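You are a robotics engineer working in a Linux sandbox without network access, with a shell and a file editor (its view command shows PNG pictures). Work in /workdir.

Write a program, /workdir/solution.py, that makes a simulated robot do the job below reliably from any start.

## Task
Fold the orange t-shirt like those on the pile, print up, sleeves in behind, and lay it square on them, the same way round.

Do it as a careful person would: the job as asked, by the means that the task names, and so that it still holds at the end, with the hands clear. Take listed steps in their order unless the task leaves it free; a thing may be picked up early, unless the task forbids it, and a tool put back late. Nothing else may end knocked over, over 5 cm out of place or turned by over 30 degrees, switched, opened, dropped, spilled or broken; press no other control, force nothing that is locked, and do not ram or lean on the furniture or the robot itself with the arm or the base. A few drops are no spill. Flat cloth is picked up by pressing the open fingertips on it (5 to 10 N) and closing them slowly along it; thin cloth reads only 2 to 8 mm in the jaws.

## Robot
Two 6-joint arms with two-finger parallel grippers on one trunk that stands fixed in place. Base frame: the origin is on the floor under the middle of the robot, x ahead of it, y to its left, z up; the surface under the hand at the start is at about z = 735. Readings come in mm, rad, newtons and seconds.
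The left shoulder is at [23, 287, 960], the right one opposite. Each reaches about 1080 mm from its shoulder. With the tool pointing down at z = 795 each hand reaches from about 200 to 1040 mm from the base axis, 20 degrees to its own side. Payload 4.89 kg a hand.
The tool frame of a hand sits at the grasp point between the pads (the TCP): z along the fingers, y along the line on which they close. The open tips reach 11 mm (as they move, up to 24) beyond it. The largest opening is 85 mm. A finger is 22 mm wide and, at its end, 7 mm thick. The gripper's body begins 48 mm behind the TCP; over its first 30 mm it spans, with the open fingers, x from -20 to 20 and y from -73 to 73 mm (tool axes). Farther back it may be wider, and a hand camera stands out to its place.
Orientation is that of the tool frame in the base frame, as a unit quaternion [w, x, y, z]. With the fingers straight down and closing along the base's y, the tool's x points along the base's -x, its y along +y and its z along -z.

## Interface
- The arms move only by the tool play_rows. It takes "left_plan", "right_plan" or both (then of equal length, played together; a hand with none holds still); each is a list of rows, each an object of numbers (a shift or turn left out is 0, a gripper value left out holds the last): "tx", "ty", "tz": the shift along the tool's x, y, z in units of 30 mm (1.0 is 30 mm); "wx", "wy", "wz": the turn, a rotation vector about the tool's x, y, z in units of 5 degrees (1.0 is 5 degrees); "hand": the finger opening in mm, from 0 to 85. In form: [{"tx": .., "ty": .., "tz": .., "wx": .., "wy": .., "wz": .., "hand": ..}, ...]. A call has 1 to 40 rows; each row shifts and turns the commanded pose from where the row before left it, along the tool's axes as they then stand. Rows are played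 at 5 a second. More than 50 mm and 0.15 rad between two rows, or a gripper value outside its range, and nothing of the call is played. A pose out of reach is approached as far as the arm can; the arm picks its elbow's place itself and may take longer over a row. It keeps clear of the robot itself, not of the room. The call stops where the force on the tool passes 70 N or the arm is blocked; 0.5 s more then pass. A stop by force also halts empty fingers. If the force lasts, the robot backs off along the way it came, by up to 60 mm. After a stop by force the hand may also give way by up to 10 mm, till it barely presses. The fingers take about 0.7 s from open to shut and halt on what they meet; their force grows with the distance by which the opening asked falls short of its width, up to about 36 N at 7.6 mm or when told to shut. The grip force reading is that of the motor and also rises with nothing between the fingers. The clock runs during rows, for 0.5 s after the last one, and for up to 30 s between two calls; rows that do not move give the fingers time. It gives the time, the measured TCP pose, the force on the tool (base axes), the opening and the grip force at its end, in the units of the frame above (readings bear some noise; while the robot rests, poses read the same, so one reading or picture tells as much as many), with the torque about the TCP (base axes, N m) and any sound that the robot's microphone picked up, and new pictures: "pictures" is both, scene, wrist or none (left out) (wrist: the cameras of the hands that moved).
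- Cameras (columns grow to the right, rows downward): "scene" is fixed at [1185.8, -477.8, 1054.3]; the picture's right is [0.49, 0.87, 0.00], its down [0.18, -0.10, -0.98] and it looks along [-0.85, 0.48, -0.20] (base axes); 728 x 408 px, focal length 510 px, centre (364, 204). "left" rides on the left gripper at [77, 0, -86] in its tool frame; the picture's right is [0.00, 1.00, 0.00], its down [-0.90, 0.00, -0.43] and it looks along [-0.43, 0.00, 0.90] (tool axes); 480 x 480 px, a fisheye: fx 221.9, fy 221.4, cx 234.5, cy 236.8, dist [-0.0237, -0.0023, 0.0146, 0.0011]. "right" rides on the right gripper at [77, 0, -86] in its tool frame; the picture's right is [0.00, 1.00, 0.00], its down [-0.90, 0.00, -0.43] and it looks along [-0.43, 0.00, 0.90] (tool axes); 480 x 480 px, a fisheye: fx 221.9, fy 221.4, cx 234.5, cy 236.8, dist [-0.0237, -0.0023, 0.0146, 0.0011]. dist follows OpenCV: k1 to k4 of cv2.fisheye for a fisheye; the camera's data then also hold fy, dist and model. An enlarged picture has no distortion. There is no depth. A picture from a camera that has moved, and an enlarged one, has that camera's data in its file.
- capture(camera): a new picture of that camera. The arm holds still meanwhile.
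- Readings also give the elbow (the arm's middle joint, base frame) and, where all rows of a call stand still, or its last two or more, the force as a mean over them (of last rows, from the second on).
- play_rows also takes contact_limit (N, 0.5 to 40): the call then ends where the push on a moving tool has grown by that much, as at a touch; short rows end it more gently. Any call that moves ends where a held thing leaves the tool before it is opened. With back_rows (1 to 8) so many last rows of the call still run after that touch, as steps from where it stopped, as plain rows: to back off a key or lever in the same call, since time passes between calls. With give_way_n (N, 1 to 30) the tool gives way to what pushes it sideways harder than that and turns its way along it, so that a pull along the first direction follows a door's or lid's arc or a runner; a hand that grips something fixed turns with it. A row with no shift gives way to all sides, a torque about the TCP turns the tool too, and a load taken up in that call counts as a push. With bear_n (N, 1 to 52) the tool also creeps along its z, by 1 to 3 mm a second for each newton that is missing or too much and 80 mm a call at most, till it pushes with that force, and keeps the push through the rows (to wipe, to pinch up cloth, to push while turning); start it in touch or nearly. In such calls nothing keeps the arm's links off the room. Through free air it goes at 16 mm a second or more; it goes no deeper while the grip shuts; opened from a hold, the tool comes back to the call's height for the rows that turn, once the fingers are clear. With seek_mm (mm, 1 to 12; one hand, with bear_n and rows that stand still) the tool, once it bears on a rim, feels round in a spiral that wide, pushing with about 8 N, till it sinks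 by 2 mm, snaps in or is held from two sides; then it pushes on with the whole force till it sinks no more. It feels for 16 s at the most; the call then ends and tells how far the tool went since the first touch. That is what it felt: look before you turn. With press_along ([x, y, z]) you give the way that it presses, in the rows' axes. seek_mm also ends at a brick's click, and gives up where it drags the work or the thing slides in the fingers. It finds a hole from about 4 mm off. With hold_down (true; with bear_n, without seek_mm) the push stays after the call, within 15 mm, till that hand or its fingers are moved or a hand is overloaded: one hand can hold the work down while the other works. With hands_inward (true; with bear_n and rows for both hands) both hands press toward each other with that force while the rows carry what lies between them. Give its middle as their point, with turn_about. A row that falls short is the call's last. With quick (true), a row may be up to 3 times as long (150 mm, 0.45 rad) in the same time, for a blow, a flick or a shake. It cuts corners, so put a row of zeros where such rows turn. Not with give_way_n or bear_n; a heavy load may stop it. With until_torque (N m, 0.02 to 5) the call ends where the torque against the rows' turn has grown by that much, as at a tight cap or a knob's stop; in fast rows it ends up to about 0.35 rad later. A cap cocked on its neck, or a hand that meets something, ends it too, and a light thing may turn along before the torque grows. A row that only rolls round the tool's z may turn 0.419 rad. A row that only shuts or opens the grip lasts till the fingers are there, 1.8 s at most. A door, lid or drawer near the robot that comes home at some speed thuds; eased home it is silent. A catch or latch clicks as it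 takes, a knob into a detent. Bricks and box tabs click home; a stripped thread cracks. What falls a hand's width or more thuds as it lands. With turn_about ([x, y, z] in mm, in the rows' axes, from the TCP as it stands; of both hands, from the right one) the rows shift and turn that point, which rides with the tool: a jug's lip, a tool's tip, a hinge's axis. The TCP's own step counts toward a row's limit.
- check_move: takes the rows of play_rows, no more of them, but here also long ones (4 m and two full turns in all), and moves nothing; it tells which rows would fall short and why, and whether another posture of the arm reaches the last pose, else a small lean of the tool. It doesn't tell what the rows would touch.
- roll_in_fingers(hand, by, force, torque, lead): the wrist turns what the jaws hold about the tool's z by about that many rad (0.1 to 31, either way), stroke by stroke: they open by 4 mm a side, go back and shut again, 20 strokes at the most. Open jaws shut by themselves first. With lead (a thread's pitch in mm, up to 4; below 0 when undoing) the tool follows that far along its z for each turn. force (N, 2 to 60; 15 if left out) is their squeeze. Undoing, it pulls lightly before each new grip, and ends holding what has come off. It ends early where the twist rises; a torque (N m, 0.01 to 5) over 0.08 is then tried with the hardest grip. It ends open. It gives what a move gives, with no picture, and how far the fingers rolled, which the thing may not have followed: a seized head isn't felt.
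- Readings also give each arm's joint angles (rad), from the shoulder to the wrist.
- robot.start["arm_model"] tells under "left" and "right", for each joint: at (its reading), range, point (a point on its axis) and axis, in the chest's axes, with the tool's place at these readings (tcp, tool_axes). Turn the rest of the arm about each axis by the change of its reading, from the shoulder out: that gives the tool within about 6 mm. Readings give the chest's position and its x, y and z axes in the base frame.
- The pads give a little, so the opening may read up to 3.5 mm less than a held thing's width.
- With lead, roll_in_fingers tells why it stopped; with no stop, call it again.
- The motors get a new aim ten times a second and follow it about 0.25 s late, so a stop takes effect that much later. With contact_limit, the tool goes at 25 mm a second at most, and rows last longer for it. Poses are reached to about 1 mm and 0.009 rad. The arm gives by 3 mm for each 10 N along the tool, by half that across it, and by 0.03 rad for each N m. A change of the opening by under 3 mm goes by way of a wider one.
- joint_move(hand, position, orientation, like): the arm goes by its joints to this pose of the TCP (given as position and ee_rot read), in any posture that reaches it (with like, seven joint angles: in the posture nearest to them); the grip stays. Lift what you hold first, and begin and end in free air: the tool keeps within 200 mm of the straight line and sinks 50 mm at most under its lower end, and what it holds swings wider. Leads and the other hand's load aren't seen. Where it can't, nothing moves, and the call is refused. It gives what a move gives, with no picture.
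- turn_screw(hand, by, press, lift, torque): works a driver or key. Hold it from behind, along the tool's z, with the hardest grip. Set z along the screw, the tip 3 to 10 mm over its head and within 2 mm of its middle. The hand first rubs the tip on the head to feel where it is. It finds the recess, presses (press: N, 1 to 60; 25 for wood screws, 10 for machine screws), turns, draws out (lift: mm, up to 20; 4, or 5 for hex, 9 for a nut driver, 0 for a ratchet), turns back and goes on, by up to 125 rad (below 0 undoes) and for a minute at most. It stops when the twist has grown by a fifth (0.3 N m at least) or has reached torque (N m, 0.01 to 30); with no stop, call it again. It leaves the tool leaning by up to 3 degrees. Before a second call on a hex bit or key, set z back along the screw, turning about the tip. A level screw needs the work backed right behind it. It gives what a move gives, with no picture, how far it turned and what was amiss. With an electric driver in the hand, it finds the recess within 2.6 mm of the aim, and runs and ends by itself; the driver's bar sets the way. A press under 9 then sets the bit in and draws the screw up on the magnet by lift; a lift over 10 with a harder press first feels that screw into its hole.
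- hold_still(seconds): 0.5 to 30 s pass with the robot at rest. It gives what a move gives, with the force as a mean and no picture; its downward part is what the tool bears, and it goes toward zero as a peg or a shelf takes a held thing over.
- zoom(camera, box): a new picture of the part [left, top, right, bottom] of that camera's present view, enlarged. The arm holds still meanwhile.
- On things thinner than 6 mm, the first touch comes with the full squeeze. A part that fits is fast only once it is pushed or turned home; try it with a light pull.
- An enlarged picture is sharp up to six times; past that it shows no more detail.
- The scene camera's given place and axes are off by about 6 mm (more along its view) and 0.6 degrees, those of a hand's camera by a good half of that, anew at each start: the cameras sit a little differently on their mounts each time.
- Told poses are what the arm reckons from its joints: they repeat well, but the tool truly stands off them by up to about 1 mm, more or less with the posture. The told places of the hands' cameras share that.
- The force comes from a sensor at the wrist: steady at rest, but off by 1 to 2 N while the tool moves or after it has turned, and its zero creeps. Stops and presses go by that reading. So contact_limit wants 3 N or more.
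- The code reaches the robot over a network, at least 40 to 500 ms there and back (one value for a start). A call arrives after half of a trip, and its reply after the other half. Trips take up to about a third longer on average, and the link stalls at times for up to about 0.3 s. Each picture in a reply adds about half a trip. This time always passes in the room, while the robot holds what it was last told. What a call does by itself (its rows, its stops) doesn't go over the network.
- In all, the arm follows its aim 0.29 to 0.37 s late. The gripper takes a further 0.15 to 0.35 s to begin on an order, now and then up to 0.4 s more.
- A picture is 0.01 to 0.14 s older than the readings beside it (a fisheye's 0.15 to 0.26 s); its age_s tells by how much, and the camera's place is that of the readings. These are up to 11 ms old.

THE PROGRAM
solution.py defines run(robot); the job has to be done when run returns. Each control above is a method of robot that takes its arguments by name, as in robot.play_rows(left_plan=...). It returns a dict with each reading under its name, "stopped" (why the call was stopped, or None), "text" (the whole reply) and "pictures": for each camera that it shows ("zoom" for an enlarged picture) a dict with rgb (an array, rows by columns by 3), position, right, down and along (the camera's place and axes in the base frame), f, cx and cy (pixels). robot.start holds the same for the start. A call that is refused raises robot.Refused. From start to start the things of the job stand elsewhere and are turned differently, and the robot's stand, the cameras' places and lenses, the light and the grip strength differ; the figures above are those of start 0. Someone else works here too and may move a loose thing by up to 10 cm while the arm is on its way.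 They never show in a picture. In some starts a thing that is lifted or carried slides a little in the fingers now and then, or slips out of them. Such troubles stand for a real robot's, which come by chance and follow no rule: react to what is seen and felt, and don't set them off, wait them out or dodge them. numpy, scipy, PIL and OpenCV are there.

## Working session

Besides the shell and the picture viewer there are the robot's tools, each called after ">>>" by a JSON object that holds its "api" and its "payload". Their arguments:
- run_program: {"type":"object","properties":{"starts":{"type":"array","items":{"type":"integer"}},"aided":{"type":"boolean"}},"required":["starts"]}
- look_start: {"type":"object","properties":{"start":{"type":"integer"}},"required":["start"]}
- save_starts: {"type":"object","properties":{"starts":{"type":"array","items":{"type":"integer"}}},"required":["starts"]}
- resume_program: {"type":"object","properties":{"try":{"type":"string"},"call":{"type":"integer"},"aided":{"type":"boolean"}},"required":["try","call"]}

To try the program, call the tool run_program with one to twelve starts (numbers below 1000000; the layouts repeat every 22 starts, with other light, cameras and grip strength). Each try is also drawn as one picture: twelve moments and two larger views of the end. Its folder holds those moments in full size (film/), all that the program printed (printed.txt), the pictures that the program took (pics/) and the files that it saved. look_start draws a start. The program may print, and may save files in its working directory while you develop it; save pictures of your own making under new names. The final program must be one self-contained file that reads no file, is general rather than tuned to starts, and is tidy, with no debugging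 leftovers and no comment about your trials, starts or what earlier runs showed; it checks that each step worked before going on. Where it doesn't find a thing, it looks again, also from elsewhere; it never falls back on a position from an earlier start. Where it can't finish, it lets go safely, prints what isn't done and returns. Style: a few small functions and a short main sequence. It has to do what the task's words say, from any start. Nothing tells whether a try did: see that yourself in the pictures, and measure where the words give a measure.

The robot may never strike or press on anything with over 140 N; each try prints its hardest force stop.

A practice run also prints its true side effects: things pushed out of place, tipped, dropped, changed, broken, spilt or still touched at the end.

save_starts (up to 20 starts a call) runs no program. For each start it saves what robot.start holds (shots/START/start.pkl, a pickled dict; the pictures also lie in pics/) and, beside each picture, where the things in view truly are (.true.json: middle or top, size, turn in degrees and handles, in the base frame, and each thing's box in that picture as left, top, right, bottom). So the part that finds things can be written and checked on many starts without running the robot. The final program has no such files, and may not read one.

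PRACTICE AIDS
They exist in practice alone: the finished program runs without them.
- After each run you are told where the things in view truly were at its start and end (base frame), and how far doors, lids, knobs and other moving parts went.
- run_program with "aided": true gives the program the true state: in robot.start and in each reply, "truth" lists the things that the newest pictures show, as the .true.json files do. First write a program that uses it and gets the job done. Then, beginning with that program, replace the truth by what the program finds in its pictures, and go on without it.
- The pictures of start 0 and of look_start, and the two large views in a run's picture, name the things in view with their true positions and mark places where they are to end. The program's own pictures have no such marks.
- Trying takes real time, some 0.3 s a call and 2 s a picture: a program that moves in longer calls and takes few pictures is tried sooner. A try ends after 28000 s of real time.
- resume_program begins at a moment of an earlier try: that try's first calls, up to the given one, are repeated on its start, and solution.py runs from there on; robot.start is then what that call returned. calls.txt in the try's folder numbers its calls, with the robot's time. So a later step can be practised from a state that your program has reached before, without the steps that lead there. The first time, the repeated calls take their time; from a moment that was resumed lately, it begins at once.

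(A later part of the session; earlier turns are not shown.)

View /workdir/v/a.png

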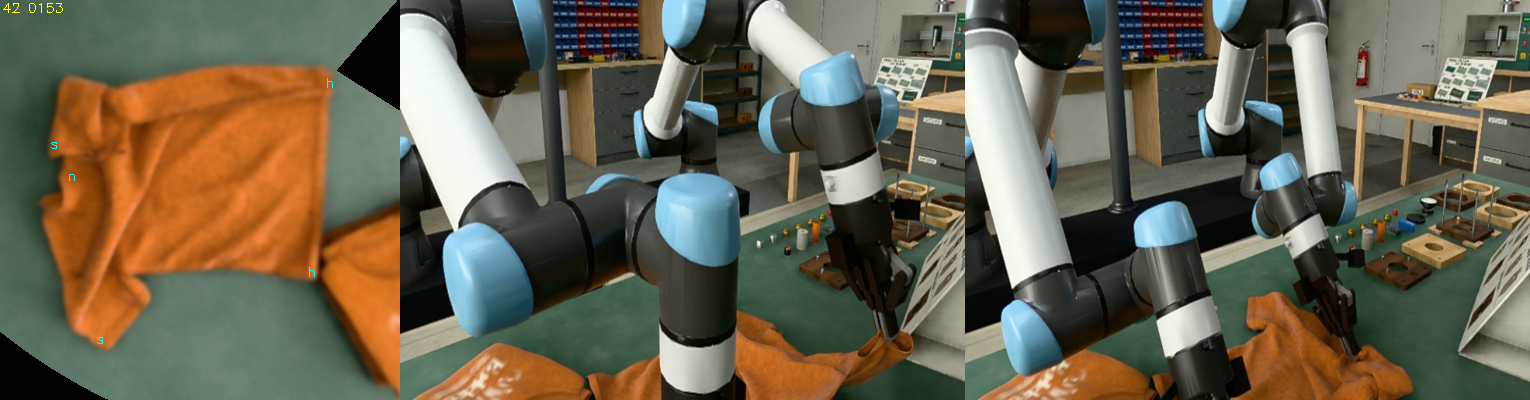

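```bash
cd /workdir && ls . src dev && wc -l src/*.py dev/*.py && cat src/a_base.py src/b_arms.py
```

```text
.:
dev
pics
runs
shots
solution.py
src
start0
v

dev:
debug.py
e.py
e008.py
flip.py
g_old.py
ids.py
kin.py
last.py
lib0.py
load.py
looks.py
maps.py
mkids.py
mont.py
orth.py
s1.py
s2.py
s3.py
truths.py
vis.py
x.py

src:
a_base.py
b_arms.py
c_vision.py
d_room.py
e_plan.py
f_act.py
h_fold.py
  141 src/a_base.py
   88 src/b_arms.py
   88 src/c_vision.py
   66 src/d_room.py
  154 src/e_plan.py
  137 src/f_act.py
   15 src/h_fold.py
   63 dev/debug.py
   19 dev/e.py
   41 dev/e008.py
    6 dev/flip.py
   60 dev/g_old.py
    3 dev/ids.py
   16 dev/kin.py
   11 dev/last.py
   71 dev/lib0.py
    8 dev/load.py
   18 dev/looks.py
   10 dev/maps.py
    5 dev/mkids.py
    8 dev/mont.py
   13 dev/orth.py
   55 dev/s1.py
   29 dev/s2.py
   38 dev/s3.py
    1 dev/truths.py
   24 dev/vis.py
    8 dev/x.py
 1196 total
"""Fold the crumpled t-shirt like those on the pile and lay it square on them.

Lengths are in mm and angles in rad, in the base frame.
"""
from collections import namedtuple
from itertools import islice, permutations, product

import cv2
import numpy as np
from scipy import ndimage, optimize
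from scipy.spatial.transform import Rotation

TABLE = 735.0
UP = np.array([0.0, 0.0, 1.0])
DEG = np.pi / 180


class Setback(Exception):
    """A step did not work out; the shirt has to be looked at anew."""


# ---------------------------------------------------------------- geometry

def norm(v):
    return np.linalg.norm(v, axis=-1)


def unit(v):
    return v / (norm(v)[..., None] + 1e-9)


def dot(a, b):
    return (a * b).sum(-1)


def wrap(angle):
    return (angle + np.pi) % (2 * np.pi) - np.pi


def heading(v):
    return np.arctan2(v[..., 1], v[..., 0])


def toward(angle):
    return np.stack([np.cos(angle), np.sin(angle)], -1)


def at(xy, z):
    """Points of the plane, put at the height z."""
    xy = np.asarray(xy, float)
    return np.stack(np.broadcast_arrays(xy[..., 0], xy[..., 1], z), -1)


def turn(vector):
    vector = np.asarray(vector, float)
    return Rotation.from_rotvec(vector.reshape(-1, 3)).as_matrix().reshape(vector.shape + (3,))


def placed(points, pose):
    """Points of a flat thing's own frame on the table; pose is (x, y, heading)."""
    points = np.asarray(points, float)
    return pose[:2] + points[..., :1] * toward(pose[2]) + points[..., 1:] * toward(pose[2] + np.pi / 2)


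def relative(points, pose):
    return (points - pose[:2]) @ np.column_stack([toward(pose[2]), toward(pose[2] + np.pi / 2)])


# ---------------------------------------------------------------- arm model

HANDS = ("left", "right")
MIRROR = {"left": np.array([1.0, -1.0, 1.0]), "right": np.ones(3)}
SHOULDER = np.array([60.0, -420.0, 960.0])
UPPER_ARM, FOREARM, WRIST_SIDE, WRIST_OUT, TOOL = 425.0, 392.0, 134.0, 100.0, 242.0
FINGERTIP = 24.0
JOINT_LOW = np.array([-1.5, -1.2, 0.27, -0.9, 0.45, -2.9])
JOINT_HIGH = np.array([1.7, 1.9, 2.62, 4.6, 2.7, 2.9])
CAMERA = np.array([77.0, 0.0, -86.0])
PARKED = np.array([-0.7, -0.25, 1.6, 1.35, np.pi / 2, 0.0])
HAND_BALLS = np.array([[0, 0, -285], [0, 0, -242], [0, 0, -190], [0, 0, -140], [0, 0, -95],
                       [0, 36, -50], [0, -36, -50], [84, 0, -98]])
BALL_RADII = np.array([65, 65, 55, 48, 48, 48, 52, 52, 52, 45, 52, 45, 48, 48, 32, 32, 28])


def joints_for(hand, tcp, axes):
    """Joint angles that put the tool at these poses; the elbow comes out straight where it can't."""
    z, x = axes[..., 2] * MIRROR[hand], axes[..., 0] * MIRROR[hand]
    wrist = tcp * MIRROR[hand] - TOOL * z - SHOULDER
    q0 = heading(wrist) - np.arcsin(np.minimum(1, WRIST_SIDE / norm(wrist[..., :2])))
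    ahead, side = at(toward(q0), 0), at(toward(q0 + np.pi / 2), 0)
    link = unit(np.cross(z, side))
    wrist = wrist - WRIST_OUT * link
    out, high = dot(wrist, ahead), wrist[..., 2]
    q2 = np.arccos(np.clip((out**2 + high**2 - UPPER_ARM**2 - FOREARM**2) / (2 * UPPER_ARM * FOREARM), -1, 1))
    q1 = np.arctan2(out, high) - np.arctan2(FOREARM * np.sin(q2), UPPER_ARM + FOREARM * np.cos(q2))
    q3 = wrap(q1 + q2 + np.arctan2(link[..., 2], dot(link, ahead)) - 1.8) + 1.8
    q4 = np.arccos(np.clip(dot(z, side), -1, 1))
    q5 = np.arctan2(dot(np.cross(x, link), z), -dot(link, x))
    return np.stack([q0, q1, q2, q3, q4, q5], -1)


def in_range(q):
    return ((q > JOINT_LOW) & (q < JOINT_HIGH)).all(-1)


def homeward(hand, xy):
    return (SHOULDER * MIRROR[hand])[:2] - xy


def arm_at(hand, q):
    """For joint angles q: the TCP, the tool's axes, and the middles of balls that cover the arm."""
    q0, q1, q2, q3, q4, q5 = np.moveaxis(q, -1, 0)[..., None]
    ahead = at(toward(q0[..., 0]), 0)
    side = np.cross(UP, ahead)
    elbow = SHOULDER + UPPER_ARM * (np.sin(q1) * ahead + np.cos(q1) * UP)
    fore = FOREARM * (np.sin(q1 + q2) * ahead + np.cos(q1 + q2) * UP)
    link = np.cos(q3 - q1 - q2) * ahead + np.sin(q3 - q1 - q2) * UP
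    z = np.cos(q4) * side + np.sin(q4) * np.cross(side, link)
    x = -np.cos(q5) * link - np.sin(q5) * np.cross(z, link)
    wrist = elbow + fore + WRIST_SIDE * side
    arm = [elbow + 40 * side, elbow + 150 * side, (elbow + SHOULDER) / 2 + 138 * side, elbow + fore / 4,
           elbow + fore / 2, elbow + fore * 3 / 4, elbow + fore, wrist - 30 * link, wrist + 30 * link]
    tcp, x, z = (v * MIRROR[hand] for v in (wrist + WRIST_OUT * link + TOOL * z, x, z))
    axes = np.stack([x, np.cross(z, x), z], -1)
    on_hand = tcp[..., None, :] + HAND_BALLS @ np.swapaxes(axes, -1, -2)
    return tcp, axes, np.concatenate([np.stack(arm, -2) * MIRROR[hand], on_hand], -2)


def raised(hand, q):
    """The joint angles at which the hand, lifted as straight up as can be, is above all that stands on the table."""
    tcp, axes, balls = arm_at(hand, q)
    rise = max(0, TABLE + 330 - min(tcp[2], balls[-len(HAND_BALLS):, 2].min() - 50))
    options = joints_for(hand, tcp + at(np.outer(np.arange(0, 250, 10), unit(homeward(hand, tcp[:2]))), rise), axes)
    return np.clip(options[(options[:, 2] > JOINT_LOW[2]).argmax()], JOINT_LOW, JOINT_HIGH)


def gap_between(balls, others):
    gaps = norm(balls[..., :, None, :] - others[..., None, :, :]) - BALL_RADII - BALL_RADII[:, None]
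    return gaps.min((-1, -2))


# ---------------------------------------------------------------- moving

def rows_along(start, tcps, axes, counts):
    """Rows that lead from the pose start through the given poses, so many for each."""
    rows = []
    here, facing = start
    for goal, goal_axes, count in zip(tcps, axes, counts):
        spin = Rotation.from_matrix(facing.T @ goal_axes).as_rotvec() / count
        for _ in range(count):
            step = np.r_[facing.T @ (goal - here) / count / 30, spin / (5 * DEG)]
            rows.append(dict(zip(("tx", "ty", "tz", "wx", "wy", "wz"), step.tolist())))
            facing = facing @ turn(spin)
        here = goal
    return rows


class Arms:
    """The robot's two arms and their newest readings."""

    def __init__(self, robot):
        self.robot = robot
        self.state = robot.start

    def pose(self, hand):
        axes = Rotation.from_quat(np.roll(self.state[hand + "_ee_rot"], -1)).as_matrix()
        return np.array(self.state[hand + "_position"]), axes

    def joints(self, hand):
        return np.delete(self.state[hand + "_joint angles"], 2)

    def push(self, hand):
        return self.state[hand + "_ft_force"][2]

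    def holds(self, hand):
        return 0.3 < self.state[hand + "_width"] < 25

    def picture(self, hand):
        return self.robot.capture(camera=hand)["pictures"][hand]

    def play(self, rows, **options):
        """Play rows for one hand or both; tell whether they ran to their end."""
        for first in range(0, max(map(len, rows.values())), 40):
            plans = {hand + "_plan": plan[first:first + 40] for hand, plan in rows.items()}
            self.state = self.robot.play_rows(**plans, **options)
            if self.state["stopped"] or "out of reach" in self.state["text"]:
                return False
        return True

    def move(self, paths, speed=240, opening=None, **options):
        """Lead each hand through its (TCPs, axes), in step with the other."""
        counts = 1
        for hand, (tcps, axes) in paths.items():
            here, facing = self.pose(hand)
            spins = Rotation.from_matrix(np.swapaxes([facing, *axes[:-1]], 1, 2) @ axes).magnitude()
            shifts = norm(np.diff([here, *tcps], axis=0))
            counts = np.maximum(counts, np.ceil(np.maximum(shifts * 5 / speed, spins / 0.147)).astype(int))
        rows = {hand: rows_along(self.pose(hand), *path, counts) for hand, path in paths.items()}
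        if opening is not None:
            for plan in rows.values():
                plan[0]["hand"] = opening
        return self.play(rows, **options)

    def shift(self, shifts, **options):
        """Move each hand by its vector without turning it."""
        return self.move({hand: ([self.pose(hand)[0] + by], [self.pose(hand)[1]]) for hand, by in shifts.items()},
                         **options)

    def travel(self, goals):
        """Take the empty hands up, over and down to these joint angles; an arm without a goal is parked."""
        paths = {hand: [] for hand in HANDS}
        routes = {}
        for hand in HANDS:
            here, goal = self.joints(hand), goals.get(hand, PARKED)
            routes[hand] = np.array([here, raised(hand, here), raised(hand, goal), goal])
        for leg in range(3):
            lengths = [1]
            for hand, route in routes.items():
                tcps, axes, _ = arm_at(hand, np.linspace(*route[leg:leg + 2], 11))
                lengths += [norm(np.diff(tcps, axis=0)).max() / 4.5, norm(np.diff(axes, axis=0)).max() / 0.0115]
            for hand, route in routes.items():
                paths[hand] += list(np.linspace(*route[leg:leg + 2], int(np.ceil(max(lengths))) + 1)[1:])
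        if not self.move({hand: arm_at(hand, np.array(path))[:2] for hand, path in paths.items()}):
            raise Setback("an arm was stopped on its way")

    def set_fingers(self, hands, opening):
        return self.play({hand: [{"hand": opening}] for hand in hands})
```

```bash
cd /workdir && cat src/c_vision.py src/d_room.py
```

```text
# ---------------------------------------------------------------- seeing

CELL = 2.5
CORNER = np.array([150.0, -850.0])
GROUND = CORNER + CELL * np.moveaxis(np.mgrid[:460, :820], 0, -1)


def colours_at(picture, points):
    """The colours that a hand camera shows at a grid of points; black where it can't see."""
    x, y, z = ((points - picture["position"]) @ np.array(picture[axis]) for axis in ("right", "down", "along"))
    radius = np.hypot(x, y) + 1e-9
    angle = np.arctan2(radius, z)
    bent = angle * np.polyval([*picture["dist"][::-1], 1], angle**2) / radius
    u, v = picture["f"] * bent * x, picture["fy"] * bent * y
    seen = (angle < 1.05) & ((v < 22) | ((abs(u) < 50) & (v < 110)))
    colours = cv2.remap(cv2.GaussianBlur(picture["rgb"], (0, 0), 0.7), np.float32(u + picture["cx"]),
                        np.float32(v + picture["cy"]), cv2.INTER_LINEAR)
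    return np.moveaxis(np.float32(colours) * seen[..., None], -1, 0)


def is_orange(colours):
    r, g, b = colours + 3
    return (r > 25) & (g < 0.76 * r) & (b < 0.64 * r) & (g - b < 0.56 * (r - b)) & (g - b > 0.1 * (r - b))


def is_table(colours):
    r, g, b = colours
    return (g > 20) & (g > 1.1 * r + 2) & (g > b)


def value_at(grid, xy, cell=CELL):
    """A map of the table, read at these points."""
    index = np.moveaxis((np.asarray(xy) - CORNER) / cell, -1, 0)
    return ndimage.map_coordinates(grid, index.reshape(2, -1), order=1, mode="nearest").reshape(index.shape[1:])


def depth_in(mask):
    """How far each cell lies inside the mask; below zero outside."""
    inside, outside = (cv2.distanceTransform(np.uint8(m), cv2.DIST_L2, 0) for m in (mask, ~mask))
    return np.where(mask, inside - 0.5, 0.5 - outside) * CELL


def largest(mask):
    labels, count = ndimage.label(mask)
    return labels == 1 + np.bincount(labels.ravel())[1:].argmax() if count else mask


def trace(corners, step=12):
    """Points along the line through these corners."""
    corners = np.asarray(corners, float)
    lengths = np.r_[0, np.cumsum(norm(np.diff(corners, axis=0)))]
    marks = np.linspace(0, lengths[-1], int(lengths[-1] / step) + 2)
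    return np.column_stack([np.interp(marks, lengths, column) for column in corners.T])


def rectangle(size):
    return trace(np.array([[1, 1], [1, -1], [-1, -1], [-1, 1], [1, 1]]) * size / 2)


def refine(outline, depth, pose):
    """The pose near the given one at which the outline lies best on the border of a depth map."""
    return optimize.least_squares(lambda p: value_at(depth, placed(outline, p)), pose,
                                  loss="cauchy", f_scale=5, x_scale=[1, 1, 0.005]).x


def locate(outline, depth):
    """The best pose for an outline whose origin lies in the cloth, and its mean misfit."""
    def misfit(points):
        return np.minimum(abs(value_at(depth, points)), 20).mean(-1)

    spots = GROUND[::4, ::4][depth[::4, ::4] >= min(30, depth[::4, ::4].max())]
    angles = np.arange(0, 360, 6) * DEG
    scores = np.array([misfit(spots[:, None] + placed(outline, np.r_[0, 0, angle])) for angle in angles])
    poses = [refine(outline, depth, np.r_[spots[scores[i].argmin()], angles[i]]) for i in scores.min(1).argsort()[:6]]
    best = min(poses, key=lambda pose: misfit(placed(outline, pose)))
    return best, misfit(placed(outline, best))


def cloth_in(picture, height):
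    """Maps of the cloth and of the print on it, for cloth that lies so high over the table."""
    colours = colours_at(picture, at(GROUND, TABLE + height))
    orange = is_orange(colours)
    cloth = ndimage.binary_opening(ndimage.binary_fill_holes(orange) & ~is_table(colours), iterations=2)
    whiteness = (colours[2] + 3) / (colours[0] + 3)
    plain = np.median(whiteness[orange]) if orange.any() else 0
    return cloth, ndimage.binary_erosion(cloth, iterations=5) & (whiteness > plain + 0.4 * (1 - plain))


# ---------------------------------------------------------------- the table and what stands on it

FOLDED = np.array([226.0, 200.0])
PILE_HEIGHT = 41.0
VOXEL = 10.0


def find_pile(cloth, ink):
    """The pose of the pile, heading for its collars, and how badly its outline fits."""
    depth = depth_in(cloth)
    pose, _ = locate(rectangle(FOLDED), depth)
    marks = relative(GROUND[ink], pose)
    marks = marks[norm(marks) < 100]
    if len(marks) < 100:
        return pose, np.inf
    pose[2] += np.round(heading(-marks.mean(0)) / (np.pi / 2)) * np.pi / 2
    pose = refine(rectangle(FOLDED), depth, pose)
    return pose, np.median(abs(value_at(depth, placed(rectangle(FOLDED), pose))))


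class Room:
    """Where the table is free, and how far everything is from the other things on it."""

    def __init__(self, pictures):
        views = [colours_at(picture, at(GROUND, TABLE)) for picture in pictures]
        seen = sum(view.any(0) for view in views)
        bare = sum(map(is_table, views)) >= np.clip(seen / 2, 1, 2)
        bare = largest(ndimage.binary_opening(bare, iterations=2))
        hull = cv2.convexHull(np.int32(np.argwhere(bare)[:, ::-1]))
        self.table = depth_in(cv2.fillConvexPoly(np.zeros(bare.shape, np.uint8), hull, 1) > 0)
        orange = ndimage.binary_fill_holes(sum(map(is_orange, views)) > seen / 2)
        labels, count = ndimage.label(depth_in(orange) > 30)
        areas = np.bincount(labels.ravel()) * CELL**2
        self.cloth = depth_in((labels > 0) & (areas[labels] > 9000)) > -30
        things = ndimage.binary_opening(~bare & (self.table > 25) & (depth_in(self.cloth) < -45))
        self.free = np.minimum(self.table, -depth_in(things))
        self.heights = self.heights_of(depth_in(things)[::4, ::4] > -15, pictures)
        self.pile = self.off_pile = self.open = self.space = None

    @staticmethod
    def heights_of(things, pictures):
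        """A thing ends where the table shows behind it."""
        levels = np.arange(40, 330, VOXEL)
        points = at(GROUND[::4, ::4][things][:, None], TABLE + levels)
        empty = np.any([is_table(colours_at(picture, points)) for picture in pictures], 0)
        heights = np.zeros(things.shape)
        heights[things] = np.where(empty, levels, levels[-1]).min(1)
        return ndimage.maximum_filter(heights, 3) * things

    @staticmethod
    def space_over(heights):
        return ndimage.distance_transform_edt(np.arange(0, 560, VOXEL) > heights[..., None]) * VOXEL

    def set_pile(self, pose):
        self.pile = pose
        self.off_pile = (abs(relative(GROUND, pose)) - FOLDED / 2 - 12).max(-1)
        self.open = np.minimum(self.free, self.off_pile)
        self.space = self.space_over(np.maximum(self.heights, PILE_HEIGHT * (self.off_pile[::4, ::4] < 0)))

    def clearance(self, balls):
        """How far an arm stays from the table and the things on it."""
        index = np.rint((balls - [*CORNER, TABLE]) / VOXEL).astype(int)
        index = np.clip(index, 0, np.array(self.space.shape) - 1)
        return (self.space[tuple(np.moveaxis(index, -1, 0))] - BALL_RADII).min(-1)
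```

```bash
cd /workdir && cat src/e_plan.py src/f_act.py src/h_fold.py
```

```text
# ---------------------------------------------------------------- planning how the hands go

# A way is a hand's stops, from the pinch to where it has let go.
# A stop is the place of the shut fingertips (x, y, height), the heading of the held edge's outward normal,
# the hand's lean toward that side, and the play that heading and lean are allowed.
Path = namedtuple("Path", "way cost tcps axes balls")

BITE = 27.0
SIDE, TILT, SLANT, SWIVEL = np.array(list(product(
    (1, -1), *(DEG * np.r_[0, steps, -np.array(steps)] for steps in
               ([15, 28, 40, 52, 68, 85], [15, 30, 50, 75], [14, 30, 60]))))).T
TILTED = turn(-(SIDE * TILT)[:, None] * [1, 0, 0]) @ turn(SIDE[:, None] * np.pi / 2 * UP) @ np.diag([1, -1, -1])
SLANTED = turn(SLANT[:, None] * [0, 1, 0]) @ TILTED
SWIVELLED = turn(SWIVEL[:, None] * UP)


def crowding(gap, least, ample):
    return np.where(gap < least, np.inf, np.clip((ample - gap) / (ample - least), 0, 1)**2)


def postures(room, hand, stop, pinching, other_arm):
    """The ways to hold a hand at a stop: their numbers, costs, joint angles, TCPs, axes and balls."""
    yaw, lean, play = stop[3:]
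    cost = 0.6 * (SLANT**2 + SWIVEL**2) / play**2 + (1.5 if pinching else 0.02) * TILT**2
    fine = np.hypot(SLANT, SWIVEL) <= play
    picks = np.flatnonzero(fine & (SLANT == 0) & (abs(TILT) < 1) if pinching else fine)
    axes = turn(yaw * UP) @ SWIVELLED[picks] @ turn([0, lean, 0]) @ SLANTED[picks]
    q = joints_for(hand, stop[:3] + TABLE * UP - FINGERTIP * axes[..., 2], axes)
    picks, q = picks[in_range(q)], q[in_range(q)]
    tcps, axes, balls = arm_at(hand, q)
    cost = cost[picks] + crowding(room.clearance(balls), 6, 30) + 0.4 * crowding(q[:, 2], 0.2, 0.7)
    best = cost.argsort()[:240]
    cost = cost[best] + crowding(gap_between(balls[best], other_arm), 12, 50)
    return picks[best], cost, q[best], tcps[best], axes[best], balls[best]


def path_for(room, hand, way, other_arm=None):
    """The easiest chain of postures for one hand along a way, beside the other arm's path; None if there is none."""
    parked = arm_at(HANDS[hand == "left"], PARKED)[2]
    layers, links = [], []
    for i, stop in enumerate(way):
        picks, cost, q, *poses = postures(room, hand, stop, i == 0, other_arm.balls[i] if other_arm else parked)
        if layers:
            last_picks, last_cost, last_q = layers[-1][:3]
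            jumps = abs(q[:, None] - last_q)
            tilts = (TILT[picks, None] - TILT[last_picks]) / stop[5]
            steps = np.where((SIDE[picks, None] == SIDE[last_picks]) & (jumps.max(-1) < 1.2),
                             last_cost + 0.1 * (jumps**2).sum(-1) + 0.6 * tilts**2, np.inf)
            links.append(steps.argmin(1))
            cost = cost + steps.min(1)
        if not np.isfinite(cost).any():
            return None
        layers.append((picks, cost, q, *poses))
    chain = [cost.argmin()]
    for link in links[::-1]:
        chain.insert(0, link[chain[0]])
    return Path(way, cost.min(), *(np.array([layer[k][i] for layer, i in zip(layers, chain)]) for k in (3, 4, 5)))


def plan(room, ways):
    """Give each of one or two ways to a hand: the cost, infinite if it can't be done, and each hand's path."""
    best = np.inf, None
    for hands in permutations(HANDS, len(ways)):
        if any(norm(homeward(hand, way[:, :2])).max() > 1100 for hand, way in zip(hands, ways)):
            continue
        paths, other = {}, None
        for hand, way in zip(hands, ways):
            paths[hand] = other = path_for(room, hand, way, other)
            if not other:
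                break
        else:
            best = min(best, (sum(path.cost for path in paths.values()), paths), key=first)
    return best


def first(items):
    return items[0]


def easiest(options, enough=5, patience=250):
    """The cheapest of the first few workable (cost, ...) options."""
    workable = list(islice((option for option in islice(options, patience) if option[0] < np.inf), enough))
    if not workable:
        raise Setback("the hands can't get there")
    return min(workable, key=first)


def mirrored(points):
    """Points, or holds, of a thing's left half followed by those of its right half."""
    points = np.array(points, float)
    return np.concatenate([points, points[::-1] * [1, -1, -1][:points.shape[1]]])


def sites(room, left_half, pairs, margin):
    """Poses at which a shape lies on open table, with their costs, the most promising first.

    pairs are the points that the two hands are going to have to reach together.
    """
    footprint = np.concatenate([trace([point, point * [1, -1]], 70) for point in trace(left_half, 45)])
    spots = GROUND[::12, ::12][room.open[::12, ::12] > 0]
    poses, costs = [], []
    for angle in np.arange(0, 360, 10) * DEG:
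        left = value_at(room.open, spots[:, None] + placed(footprint, np.r_[0, 0, angle])).min(-1)
        points = spots[:, None, None] + placed(pairs, np.r_[0, 0, angle])
        far = [crowding(1070 - norm(homeward(hand, points)), 0, 300) for hand in HANDS]
        strain = (far[0] + far[1][..., ::-1]).min(-1).sum(-1)
        costs.append(3 * crowding(left, margin, margin + 60) + 2 * strain)
        poses.append(at(spots, angle))
    poses, costs = np.concatenate(poses), np.concatenate(costs)
    while np.isfinite(costs.min()):
        pose = poses[costs.argmin()]
        yield costs.min(), pose
        costs[(norm(poses[:, :2] - pose[:2]) < 35) & (abs(wrap(poses[:, 2] - pose[2])) < 0.2)] = np.inf


# ---------------------------------------------------------------- ways for the cloth

# The hands ride on a frame whose x points away from the cloth; a hold is the fingertips' (x, y, heading) in it.
# A course tells, step by step, the frame's pose, height and slope, and the hands' lean and play.

def ahead_of(pose, distance, turned=0.0):
    return np.r_[placed([distance, 0], pose), pose[2] + turned]


def along(pose, steps, sense=1):
    """A course from steps of (distance ahead, height, slope, lean, play), with the angles in degrees.

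    With a sense of -1 it runs the other way and leaves the cloth on its other face.
    """
    return [(ahead_of(pose, sense * distance), height, (90 + sense * (slope - 90)) * DEG, sense * lean * DEG, play * DEG)
            for distance, height, slope, lean, play in steps]


def lifted(source, course, play=20):
    """Put before a course the pinch at the pose source, and a lift and turn that bring the cloth there hanging."""
    goal, height, slope, _, loose = course[0]
    distance = norm(goal[:2] - source[:2]) + 1
    risen = source + min(0.4, 0.4 * height / distance) * (goal - source) * [1, 1, 0]
    count = int(max(abs(goal[2] - source[2]) / 0.6, distance / 220)) + 1
    return [(source, 0, 0, 0, play * DEG), ((source + risen) / 2, 0.28 * height, 0.8 * slope, 0, 0.7 * loose),
            (risen, 0.65 * height, slope, 0, loose),
            *((pose, height + 35, slope, 0, loose) for pose in np.linspace(risen, goal, count + 1)[1:]), *course]


def ways_for(holds, course):
    """Each hand's stops on a course; at the last, the open hand has slipped off to the side to which it leans."""
    ways = []
    for x, y, yaw in holds:
        stops = np.array([[*placed([x * np.cos(slope), y], pose), height + x * np.sin(slope), pose[2] + yaw, lean, play]
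                          for pose, height, slope, lean, play in course])
        ways.append(np.vstack([stops, stops[-1] + np.r_[30 * np.sign(stops[-1, 4]) * toward(stops[-1, 3]), 25, 0, 0, 0]]))
    return ways


# ---------------------------------------------------------------- looking

SURVEY = np.array([[-0.9, 0.05, 1.05, 1.1, 1.571, 0], [-0.35, 0.55, 0.6, 1.0, 1.571, 0],
                   [0.2, 0.0, 1.1, 1.1, 1.571, 0], [-0.2, -0.35, 1.4, 1.15, 1.571, 0]])


def view(arms, spot, height):
    """A picture of a spot on the table, from as nearly above it as a camera gets."""
    for back, hand in product(range(0, 900, 40), sorted(HANDS, key=lambda hand: norm(homeward(hand, spot)))):
        home = unit(homeward(hand, spot))
        x, z = unit(at(height * home, -back)), unit(at(-back * home, -height))
        axes = np.column_stack([x, np.cross(z, x), z])
        q = joints_for(hand, at(spot + back * home, TABLE + height) - axes @ CAMERA, axes)
        if in_range(q):
            arms.travel({hand: q})
            arms.set_fingers(HANDS, 85)
            return arms.picture(hand)
    raise Setback("no camera gets there")


def survey(arms):
    """Look over the whole table and find the pile."""
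    pictures = []
    for q in SURVEY:
        arms.travel(dict.fromkeys(HANDS, q))
        pictures += [arms.picture(hand) for hand in HANDS]
    room = Room(pictures)
    if not room.cloth.any():
        raise Setback("no shirts in sight")
    middle = GROUND[room.cloth].mean(0)
    cloth, ink = cloth_in(min(pictures, key=lambda picture: norm(picture["position"][:2] - middle)), 34)
    look_at_pile(arms, room, find_pile(cloth & (depth_in(room.cloth) > -40), ink)[0][:2])
    return room


def look_at_pile(arms, room, spot):
    for height in (370, 480):
        cloth, ink = cloth_in(view(arms, spot, height), 34)
        pose, misfit = find_pile(cloth & (norm(GROUND - spot) < 300), ink)
        spot = pose[:2]
        if misfit < 6:
            return room.set_pile(pose)
    raise Setback("the pile is not to be made out")


def look_at_shirt(arms, room, spot, height=520, thickness=8):
    """Maps of the whole shirt and of what shows of its print."""
    for _ in range(3):
        picture = view(arms, spot, height)
        cloth, ink = cloth_in(picture, thickness)
        over_pile = GROUND + (picture["position"][:2] - GROUND) * PILE_HEIGHT / height
        cloth &= (np.minimum(room.off_pile, value_at(room.off_pile, over_pile)) > 3) & (room.free > -40)
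        cloth = largest(ndimage.binary_opening(cloth, iterations=3))
        if cloth.sum() * CELL**2 < 9000:
            spot, height = room.pile[:2], 600
            continue
        seen = colours_at(picture, at(GROUND, TABLE + thickness)).any(0)
        if seen[ndimage.binary_dilation(cloth, iterations=2)].all():
            break
        spot, height = np.array(cv2.minEnclosingCircle(np.float32(GROUND[cloth]))[0]), height + 40
    if cloth.sum() * CELL**2 < 2000:
        raise Setback("the shirt is not in sight")
    return cloth, ink & cloth


# ---------------------------------------------------------------- handling the cloth

PRESS = 7.0


def drift(picture, cloth, spot, thickness):
    """How far the cloth's edge near a spot lies from where the map has it."""
    near = GROUND[norm(GROUND - spot) < 55]
    colours = colours_at(picture, at(near[None], TABLE + thickness))[:, 0]
    orange, table = is_orange(colours), is_table(colours)
    shifts = np.mgrid[-24:25:2, -24:25:2].reshape(2, -1).T
    expected = value_at(np.float32(cloth), near - shifts[:, None])
    misfit = (expected * table + (1 - expected) * orange).mean(1) + 0.002 * norm(shifts)
    if misfit.min() > 0.25:
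        raise Setback("the shirt is no longer where it was")
    return shifts[misfit.argmin()]


def pinch(arms, paths, cloth, thick):
    """Press the open fingertips down astride the edge and close them; the inner one keeps its place on the cloth."""
    opening, follow = (44, 18) if thick else (36, 14)
    arms.travel({hand: joints_for(hand, path.tcps[0] + 55 * UP, path.axes[0]) for hand, path in paths.items()})
    arms.set_fingers(paths, 85)
    landing, outward = {}, {}
    for hand, path in paths.items():
        stop, axes = path.way[0], path.axes[0]
        outward[hand] = at(unit(axes[:2, 1] * dot(axes[:2, 1], toward(stop[3]))), 0)
        off = drift(arms.picture(hand), cloth, stop[:2] + BITE * toward(stop[3]), 12 if thick else 4)
        landing[hand] = path.tcps[0] + at(off, 11 * abs(axes[2, 0])) + follow * outward[hand]
    rest = {hand: arms.push(hand) for hand in paths}
    arms.shift({hand: landing[hand] + 22 * UP - arms.pose(hand)[0] for hand in paths}, speed=60, opening=opening)
    arms.shift(dict.fromkeys(paths, (-16 if thick else -22) * UP), contact_limit=12)
    for _ in range(12):
        pushes = {hand: arms.push(hand) - rest[hand] for hand in paths}
        if all(abs(push - PRESS) < 3 for push in pushes.values()):
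            break
        arms.shift({hand: 0.4 * (push - PRESS) * UP for hand, push in pushes.items()})
    rows = {}
    for hand in paths:
        here, axes = arms.pose(hand)
        shut = here - follow * outward[hand]
        rows[hand] = rows_along((here, axes), [shut, shut, shut + 10 * UP], [axes] * 3, [5, 3, 1])
        for row, width in zip(rows[hand], np.linspace(0.8 * opening, 0, 5)):
            row["hand"] = float(width)
    arms.play(rows)
    if not all(map(arms.holds, paths)):
        raise Setback("the fingers caught no cloth")


def perform(arms, paths, cloth, thick=False, speed=220):
    """Pinch the shirt, lead it along the planned paths and let go of it."""
    try:
        pinch(arms, paths, cloth, thick)
        arrived = arms.move({hand: (path.tcps[1:-1], path.axes[1:-1]) for hand, path in paths.items()}, speed=speed)
        if not arrived or not all(map(arms.holds, paths)):
            raise Setback("the shirt slipped or the hands were stopped")
        arms.set_fingers(paths, 38)
        arms.move({hand: (path.tcps[-1:], path.axes[-1:]) for hand, path in paths.items()})
    except Setback:
        set_down(arms, paths)
        raise


def set_down(arms, hands):
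    """Lower whatever is still held between the hands, and let go."""
    middle = np.mean([arms.pose(hand)[0] for hand in hands], 0)
    holding = {hand: arms.pose(hand)[0] for hand in hands if arms.holds(hand) and middle[2] > TABLE + 150}
    if holding:
        arms.shift({hand: at((middle - here)[:2] * 0.4, TABLE + 130 - here[2]) for hand, here in holding.items()})
    arms.set_fingers(hands, 50)


# ---------------------------------------------------------------- folding

# The flat shirt's left half, from the neck round to the middle of the hem; x points to the collar.
SHIRT = np.array([[228, 0], [230, 35], [238, 57], [230, 70], [198, 170], [130, 285], [46, 230], [70, 178],
                  [-238, 167], [-238, 0]], float)
SEAM = 140.0
CREASE = 110.0


def side_frame(pose, side):
    """The frame on one side of the shirt, and the holds in it on the cuff and by the hem."""
    frame = np.r_[placed([0, side * SEAM], pose), pose[2] + side * np.pi / 2]
    return frame, np.array([[100, -108 * side, 15 * DEG * side], [0, 216 * side, 0]])
```

```bash
cd /workdir && cat dev/g_old.py dev/x.py dev/e.py dev/debug.py dev/last.py dev/looks.py dev/maps.py
```

```text
# ---------------------------------------------------------------- spreading the shirt out

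DIAGONAL = 570.0


def ends_of(room, cloth, origin):
    """Holds at the shirt's outermost points that can be pinched, the farthest from origin first."""
    points = GROUND[cloth]
    hull = cv2.convexHull(np.float32(points))[:, 0]
    holds = []
    for point in hull[np.argsort(-norm(hull - origin))]:
        outward = unit(point - points[norm(points - point) < 60].mean(0))
        fingers = point + np.outer([15, -35], outward)
        if (all(norm(point - hold[:2]) > 50 for hold in holds)
                and value_at(room.off_pile, fingers).min() > 15 and value_at(room.free, fingers).min() > 0):
            holds.append(np.r_[point, heading(outward)])
    return holds


def pinch_only(holds, pose, play):
    return [Way(np.array([[*spot, 0, yaw, 0, play]]), 0) for spot, yaw in (gripped(hold, pose) for hold in holds)]


def trail(arms, room, cloth, ends):
    """Hang the shirt from one of these ends and trail it out on the table. Returns where it was let go."""
    both = np.array([[0, 0, 0], [-DIAGONAL + 20, 0, np.pi]])
    cone = [[25, 20], [-250, 95], [-480, 130], [-560, 80]]

    def options(end):
        for cost, site in sites(room, cone, [both[:, :2]], 0):
            cost += plan(room, pinch_only(both, site, 0.55))[0]
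            spin = wrap(2 * (site[2] - end[2])) / 2
            effort, paths = plan(room, [let_go(hang_stops(np.zeros(3), end, site, spin, DIAGONAL - BITE, 1.6))])
            yield cost + effort, paths, site

    ends = [end for end in ends if plan(room, pinch_only([end], np.zeros(3), 0.55))[0] < np.inf]
    _, paths, site = easiest(option for end in ends for option in islice(options(end), 40))
    perform(arms, paths, cloth)
    return site


def stretch(arms, room, cloth, ends):
    """Hang the shirt between two ends and trail it out on the table. Returns where it was let go."""
    source = np.r_[(ends[0] + ends[1])[:2] / 2, heading(ends[0] - ends[1]) - np.pi / 2]
    half = norm((ends[0] - ends[1])[:2]) / 2
    holds = np.array([[0, half, np.pi / 2], [0, -half, -np.pi / 2]])
    side = np.array([[15, half + 15], [-100, 250], [-235, 190], [-375, 150]])

    def options():
        for cost, site in sites(room, side, [[[-60, 260], [-350, -100]], [[-60, -260], [-350, 100]]], -10):
            spin = wrap(2 * (site[2] - source[2])) / 2
            for spin in (spin, spin - np.pi * np.sign(spin)):
                effort, paths = plan(room, [let_go(hang_stops(hold, source, site, spin, 370, 1.3)) for hold in holds])
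                yield cost + effort, paths, site

    _, paths, site = easiest(options())
    perform(arms, paths, cloth)
    return site


def shoulder_holds(cloth, site):
    pts = relative(GROUND[cloth], site)
    band = pts[(pts[:,0]>150)&(pts[:,0]<190),1]
    lo,hi=np.percentile(band,[1,99]); L('band',lo,hi)
    return np.array([[pts[abs(pts[:,1]-y)<10,0].max()-4,y,0] for y in (hi-24,lo+24)])
def widths(cloth,site):
    pts = relative(GROUND[cloth], site);a,b=pts[:,0].min(),pts[:,0].max()
    L('len',_r([a,b]),'widths',[_r(np.percentile(pts[abs(pts[:,0]-x)<5,1],[0,100])) for x in np.linspace(a+25,b-35,6)])
PICS='scene'
def run(robot):
    arms = Arms(robot)
    room = survey(arms)
    cloth, ink = look_at_shirt(arms, room, np.array([660.,25]), 480, 4)
    pose, m = locate(trace(mirrored(SHIRT)), depth_in(cloth)); L(pose, m);pose[2]=wrap(pose[2])
    site=np.array([720.,20,np.pi/2])
    src,holds=side_frame(pose,-1);f,_=side_frame(site,-1);c=CREASE-SEAM
    OVER=[(c-15,32,125,-15,35),(2*c+4,26,160,-30,35),(2*c,18,180,-35,30)]
    course=lifted(src,along(f,[(-440,440,90,0,55),(-210,215,90,0,50),(c+12,40,75,0,40)]+OVER))
    k,paths=plan(room,ways_for(holds,course))
    perform(arms,paths,cloth)
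    cloth,_=look_at_shirt(arms, room, site[:2]-[70,0],450);widths(cloth,site)
    pose=refine(trace(np.r_[[[230,-70]],SHIRT,[[-238,-70]]]),depth_in(cloth),site);L(pose)
    f,holds=side_frame(pose,1)
    k,paths=plan(room,ways_for(holds,along(f,[(0,0,0,0,20),(-4,18,35,0,35),(c+12,34,80,0,35)]+OVER)))
    perform(arms,paths,cloth)
    cloth,_=look_at_shirt(arms, room, site[:2],450);widths(cloth,site)
    side_view(arms,site[:2],'a')

# ---- dev hooks
import pickle, time, traceback
PICS=globals().get('PICS');VERBOSE=globals().get('VERBOSE');_T0=time.time();_S={'n':0,'truth':None}
def L(*a):
    with open('log.txt','a') as f: print(*a,file=f)
def _r(x): return np.round(np.asarray(x,float)).astype(int).tolist()
def _wrapf(name,after=None,before=None):
    f=globals()[name]
    def g(*a,**k):
        if before: before(*a,**k)
        try: r=f(*a,**k)
        except Setback as e:
            if not getattr(e,'seen',0): L('  SETBACK in',name,':',e);e.seen=1
            raise
        if after: after(r,*a,**k)
        return r
    globals()[name]=g
_play=Arms.play
def _p(self,rows,**o):
    if PICS and any(self.holds(h) or 30<self.state[h+'_width']<40 and self.pose(h)[0][2]>765 for h in rows): o['pictures']=PICS
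    ok=_play(self,rows,**o);s=self.state
    if not ok and 'contact_limit' not in o: L('  ! play',s['stopped'],[l for l in s['text'].split('\n') if 'reach' in l],[(_r(s[h+'_position']),s[h+'_joint angles'],s[h+'_width']) for h in rows])
    for l in s['text'].split('\n'):
        if 'sound' in l: L('  ! ',l)
    if VERBOSE: L('     .',round(s['time'],1),len(next(iter(rows.values()))),o,[(round((self.pose(h)[0]+24*self.pose(h)[1][:,2])[2]-TABLE),_r(s[h+'_ft_force']),s[h+'_width']) for h in rows],(s['stopped'] or '')[:60])
    return ok
Arms.play=_p
_move=Arms.move
def _m(self,paths,**k):
    ok=_move(self,paths,**k)
    for h,(t,a) in paths.items():
        if ok and norm(self.pose(h)[0]-t[-1])>7: L('   off',h,self.state['time'],_r(self.pose(h)[0]-t[-1]))
    return ok
Arms.move=_m
def _pic(self,hand):
    r=self.robot.capture(camera=hand);_S['pic']=r['pictures'][hand]
    _S['truth']=next((t for t in r.get('truth') or [] if t['name']=='orange t-shirt'),None)
    return _S['pic']
Arms.picture=_pic
def _look(r,arms,room,*a,**k):
    _S['n']+=1;t=_S['truth'];n=f"{int(arms.state['time']):04d}"
    pickle.dump(dict(pic=_S['pic'],cloth=np.packbits(r[0]),ink=np.packbits(r[1]),truth=t,pile=room.pile),open(f'look{n}.pkl','wb'))
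    L(f"look{n} real={time.time()-_T0:.0f} area={r[0].sum()*CELL**2/1e3:.0f} ink={r[1].sum()}",t and (_r(t['own_corners']+[t['neck']]),t['lies_open'],t['top_z']))
_wrapf('look_at_shirt',_look)
def _perf(arms,paths,*a,**k):
    for h,p in paths.items():
        s=p.way;L(f"  go {h} t={arms.state['time']:.0f} cpu={time.process_time():.0f} cost={p.cost:.1f} from {_r(s[0,:2])} yaw {wrap(s[0,3])/DEG:.0f} to {_r(s[-2,:3])} yaw {wrap(s[-1,3])/DEG:.0f} tilts {_r(np.arccos(-p.axes[:,2,2].clip(-1,1))/DEG)}")
_wrapf('drift',lambda r,*a:L('   drift',r))
_wrapf('pinch',lambda r,arms,paths,*a:L('   pinched',[(h,arms.state[h+'_width'],arms.state[h+'_grip_force'],round((arms.pose(h)[0]+24*arms.pose(h)[1][:,2])[2]-TABLE)) for h in paths]))
_wrapf('perform',None,_perf)
_wrapf('easiest')
_wrapf('look_at_pile',lambda r,arms,room,*a:L('pile',_r(room.pile[:2]),round(room.pile[2]/DEG,1)))
def side_view(arms,spot,name):
    hand=min(HANDS,key=lambda h:abs(norm(homeward(h,spot))-850));home=unit(homeward(hand,spot));back,height=260,200
    x,z=unit(at(height*home,-back)),unit(at(-back*home,-height));axes=np.column_stack([x,np.cross(z,x),z])@turn([0,.25,0])
    arms.travel({hand:joints_for(hand,at(spot+back*home,TABLE+height)-axes@CAMERA,axes)})
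    cv2.imwrite(f'side_{name}.png',arms.robot.zoom(camera=hand,box=[115,100,355,270])['pictures']['zoom']['rgb'][...,::-1])
_run=run
def run(robot):
    try: _run(robot)
    except Exception: L(traceback.format_exc())
    L(f'end real={time.time()-_T0:.0f}')
import sys;_a=sys.argv;__name__='x';exec(open('/workdir/dev/looks.py').read())
ims=[]
for D in sorted(glob.glob('/workdir/runs/*'))[-int(_a[1]):]:
    print(''.join(l[:230] for l in open(D+'/log.txt') if not l.startswith(('   drift','pile'))))
    ims+=[tile(f,400,560,12) for f in sorted(glob.glob(D+'/look*.pkl'))[1:]]+[cv2.resize(cv2.imread(f),(565,400)) for f in sorted(glob.glob(D+'/side*.png'))]
rows=[[]]
for im in ims:
    if sum(i.shape[1] for i in rows[-1])+im.shape[1]>2000: rows.append([])
    rows[-1].append(im)
rows=[np.hstack(r) for r in rows];W=max(r.shape[1] for r in rows)
cv2.imwrite('/workdir/v/a.png',np.vstack([np.pad(r,((0,0),(0,W-r.shape[1]),(0,0))) for r in rows]))
exec(open('/workdir/dev/load.py').read())
def rdirs(run): return sorted(glob.glob(f'/workdir/runs/{run}_start*'),key=lambda d:int(d.split('start')[1]))
def load(f):
    d=pickle.load(open(f,'rb'))
    for k in('cloth','ink'): d[k]=np.unpackbits(d[k])[:GROUND[...,0].size].reshape(GROUND.shape[:2])>0
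    return d
def tile(f,size=260,span=700,z=8,draw=None):
    d=load(f);c=np.array(cv2.minEnclosingCircle(np.float32(GROUND[d['cloth']]))[0]);k=span/size
    P=c-k*(np.moveaxis(np.mgrid[:size,:size],0,-1)-size/2)
    im=np.uint8(np.moveaxis(colours_at(d['pic'],at(P,TABLE+z)),0,-1))[...,::-1].copy()
    px=lambda p:tuple(int(v) for v in ((c-np.asarray(p)[:2])/k+size/2)[::-1])
    if d['truth']:
        for t,p in zip('hhssn',d['truth']['own_corners']+[d['truth']['neck']]): cv2.putText(im,t,tuple(np.add(px(p),[-4,4]).tolist()),0,.45,(255,255,0))
    if draw: draw(im,px,d)
    cv2.putText(im,f.split('start')[1].replace('/look',' ')[:-4],(2,12),0,.45,(0,255,255));return im
if __name__=='__main__':
    run,sl,cols,size=sys.argv[1:5];sl=slice(*[int(x) if x else None for x in sl.split(':')]);span=int(sys.argv[5]) if len(sys.argv)>5 else 700
    grid([tile(f,int(size),span) for D in rdirs(run) if len(sys.argv)<7 or D.split('start')[1] in sys.argv[6:] for f in sorted(glob.glob(D+'/look*.pkl'))[sl]],int(cols))
def room_map(r,s,shapes=(),k=3.6):
    P=np.array([1250,800])-k*np.moveaxis(np.mgrid[:int(1000/k),:int(1400/k)],0,-1)
    g=lambda m:value_at(np.float32(m),P)
    im=np.zeros(P.shape[:2]+(3,),np.uint8);im[g(r.table)>0]=(160,60,0);im[g(r.free)>0]=90
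    im[value_at(r.heights,P,10)>130]=(0,0,160);im[g(r.off_pile)<0]=(0,120,255)
    px=lambda p:np.int32((np.array([1250,800])-p)/k)[...,::-1]
    for y in(420,-420):
        for R,c in((926,(0,200,0)),(1065,(0,200,200))): cv2.circle(im,tuple(px(np.array([60,y])).tolist()),int(R/k),c)
    for sh,c in shapes: cv2.polylines(im,[np.ascontiguousarray(px(sh))],True,c)
    cv2.putText(im,str(s),(5,270),0,.7,(0,255,255),2);return im
```

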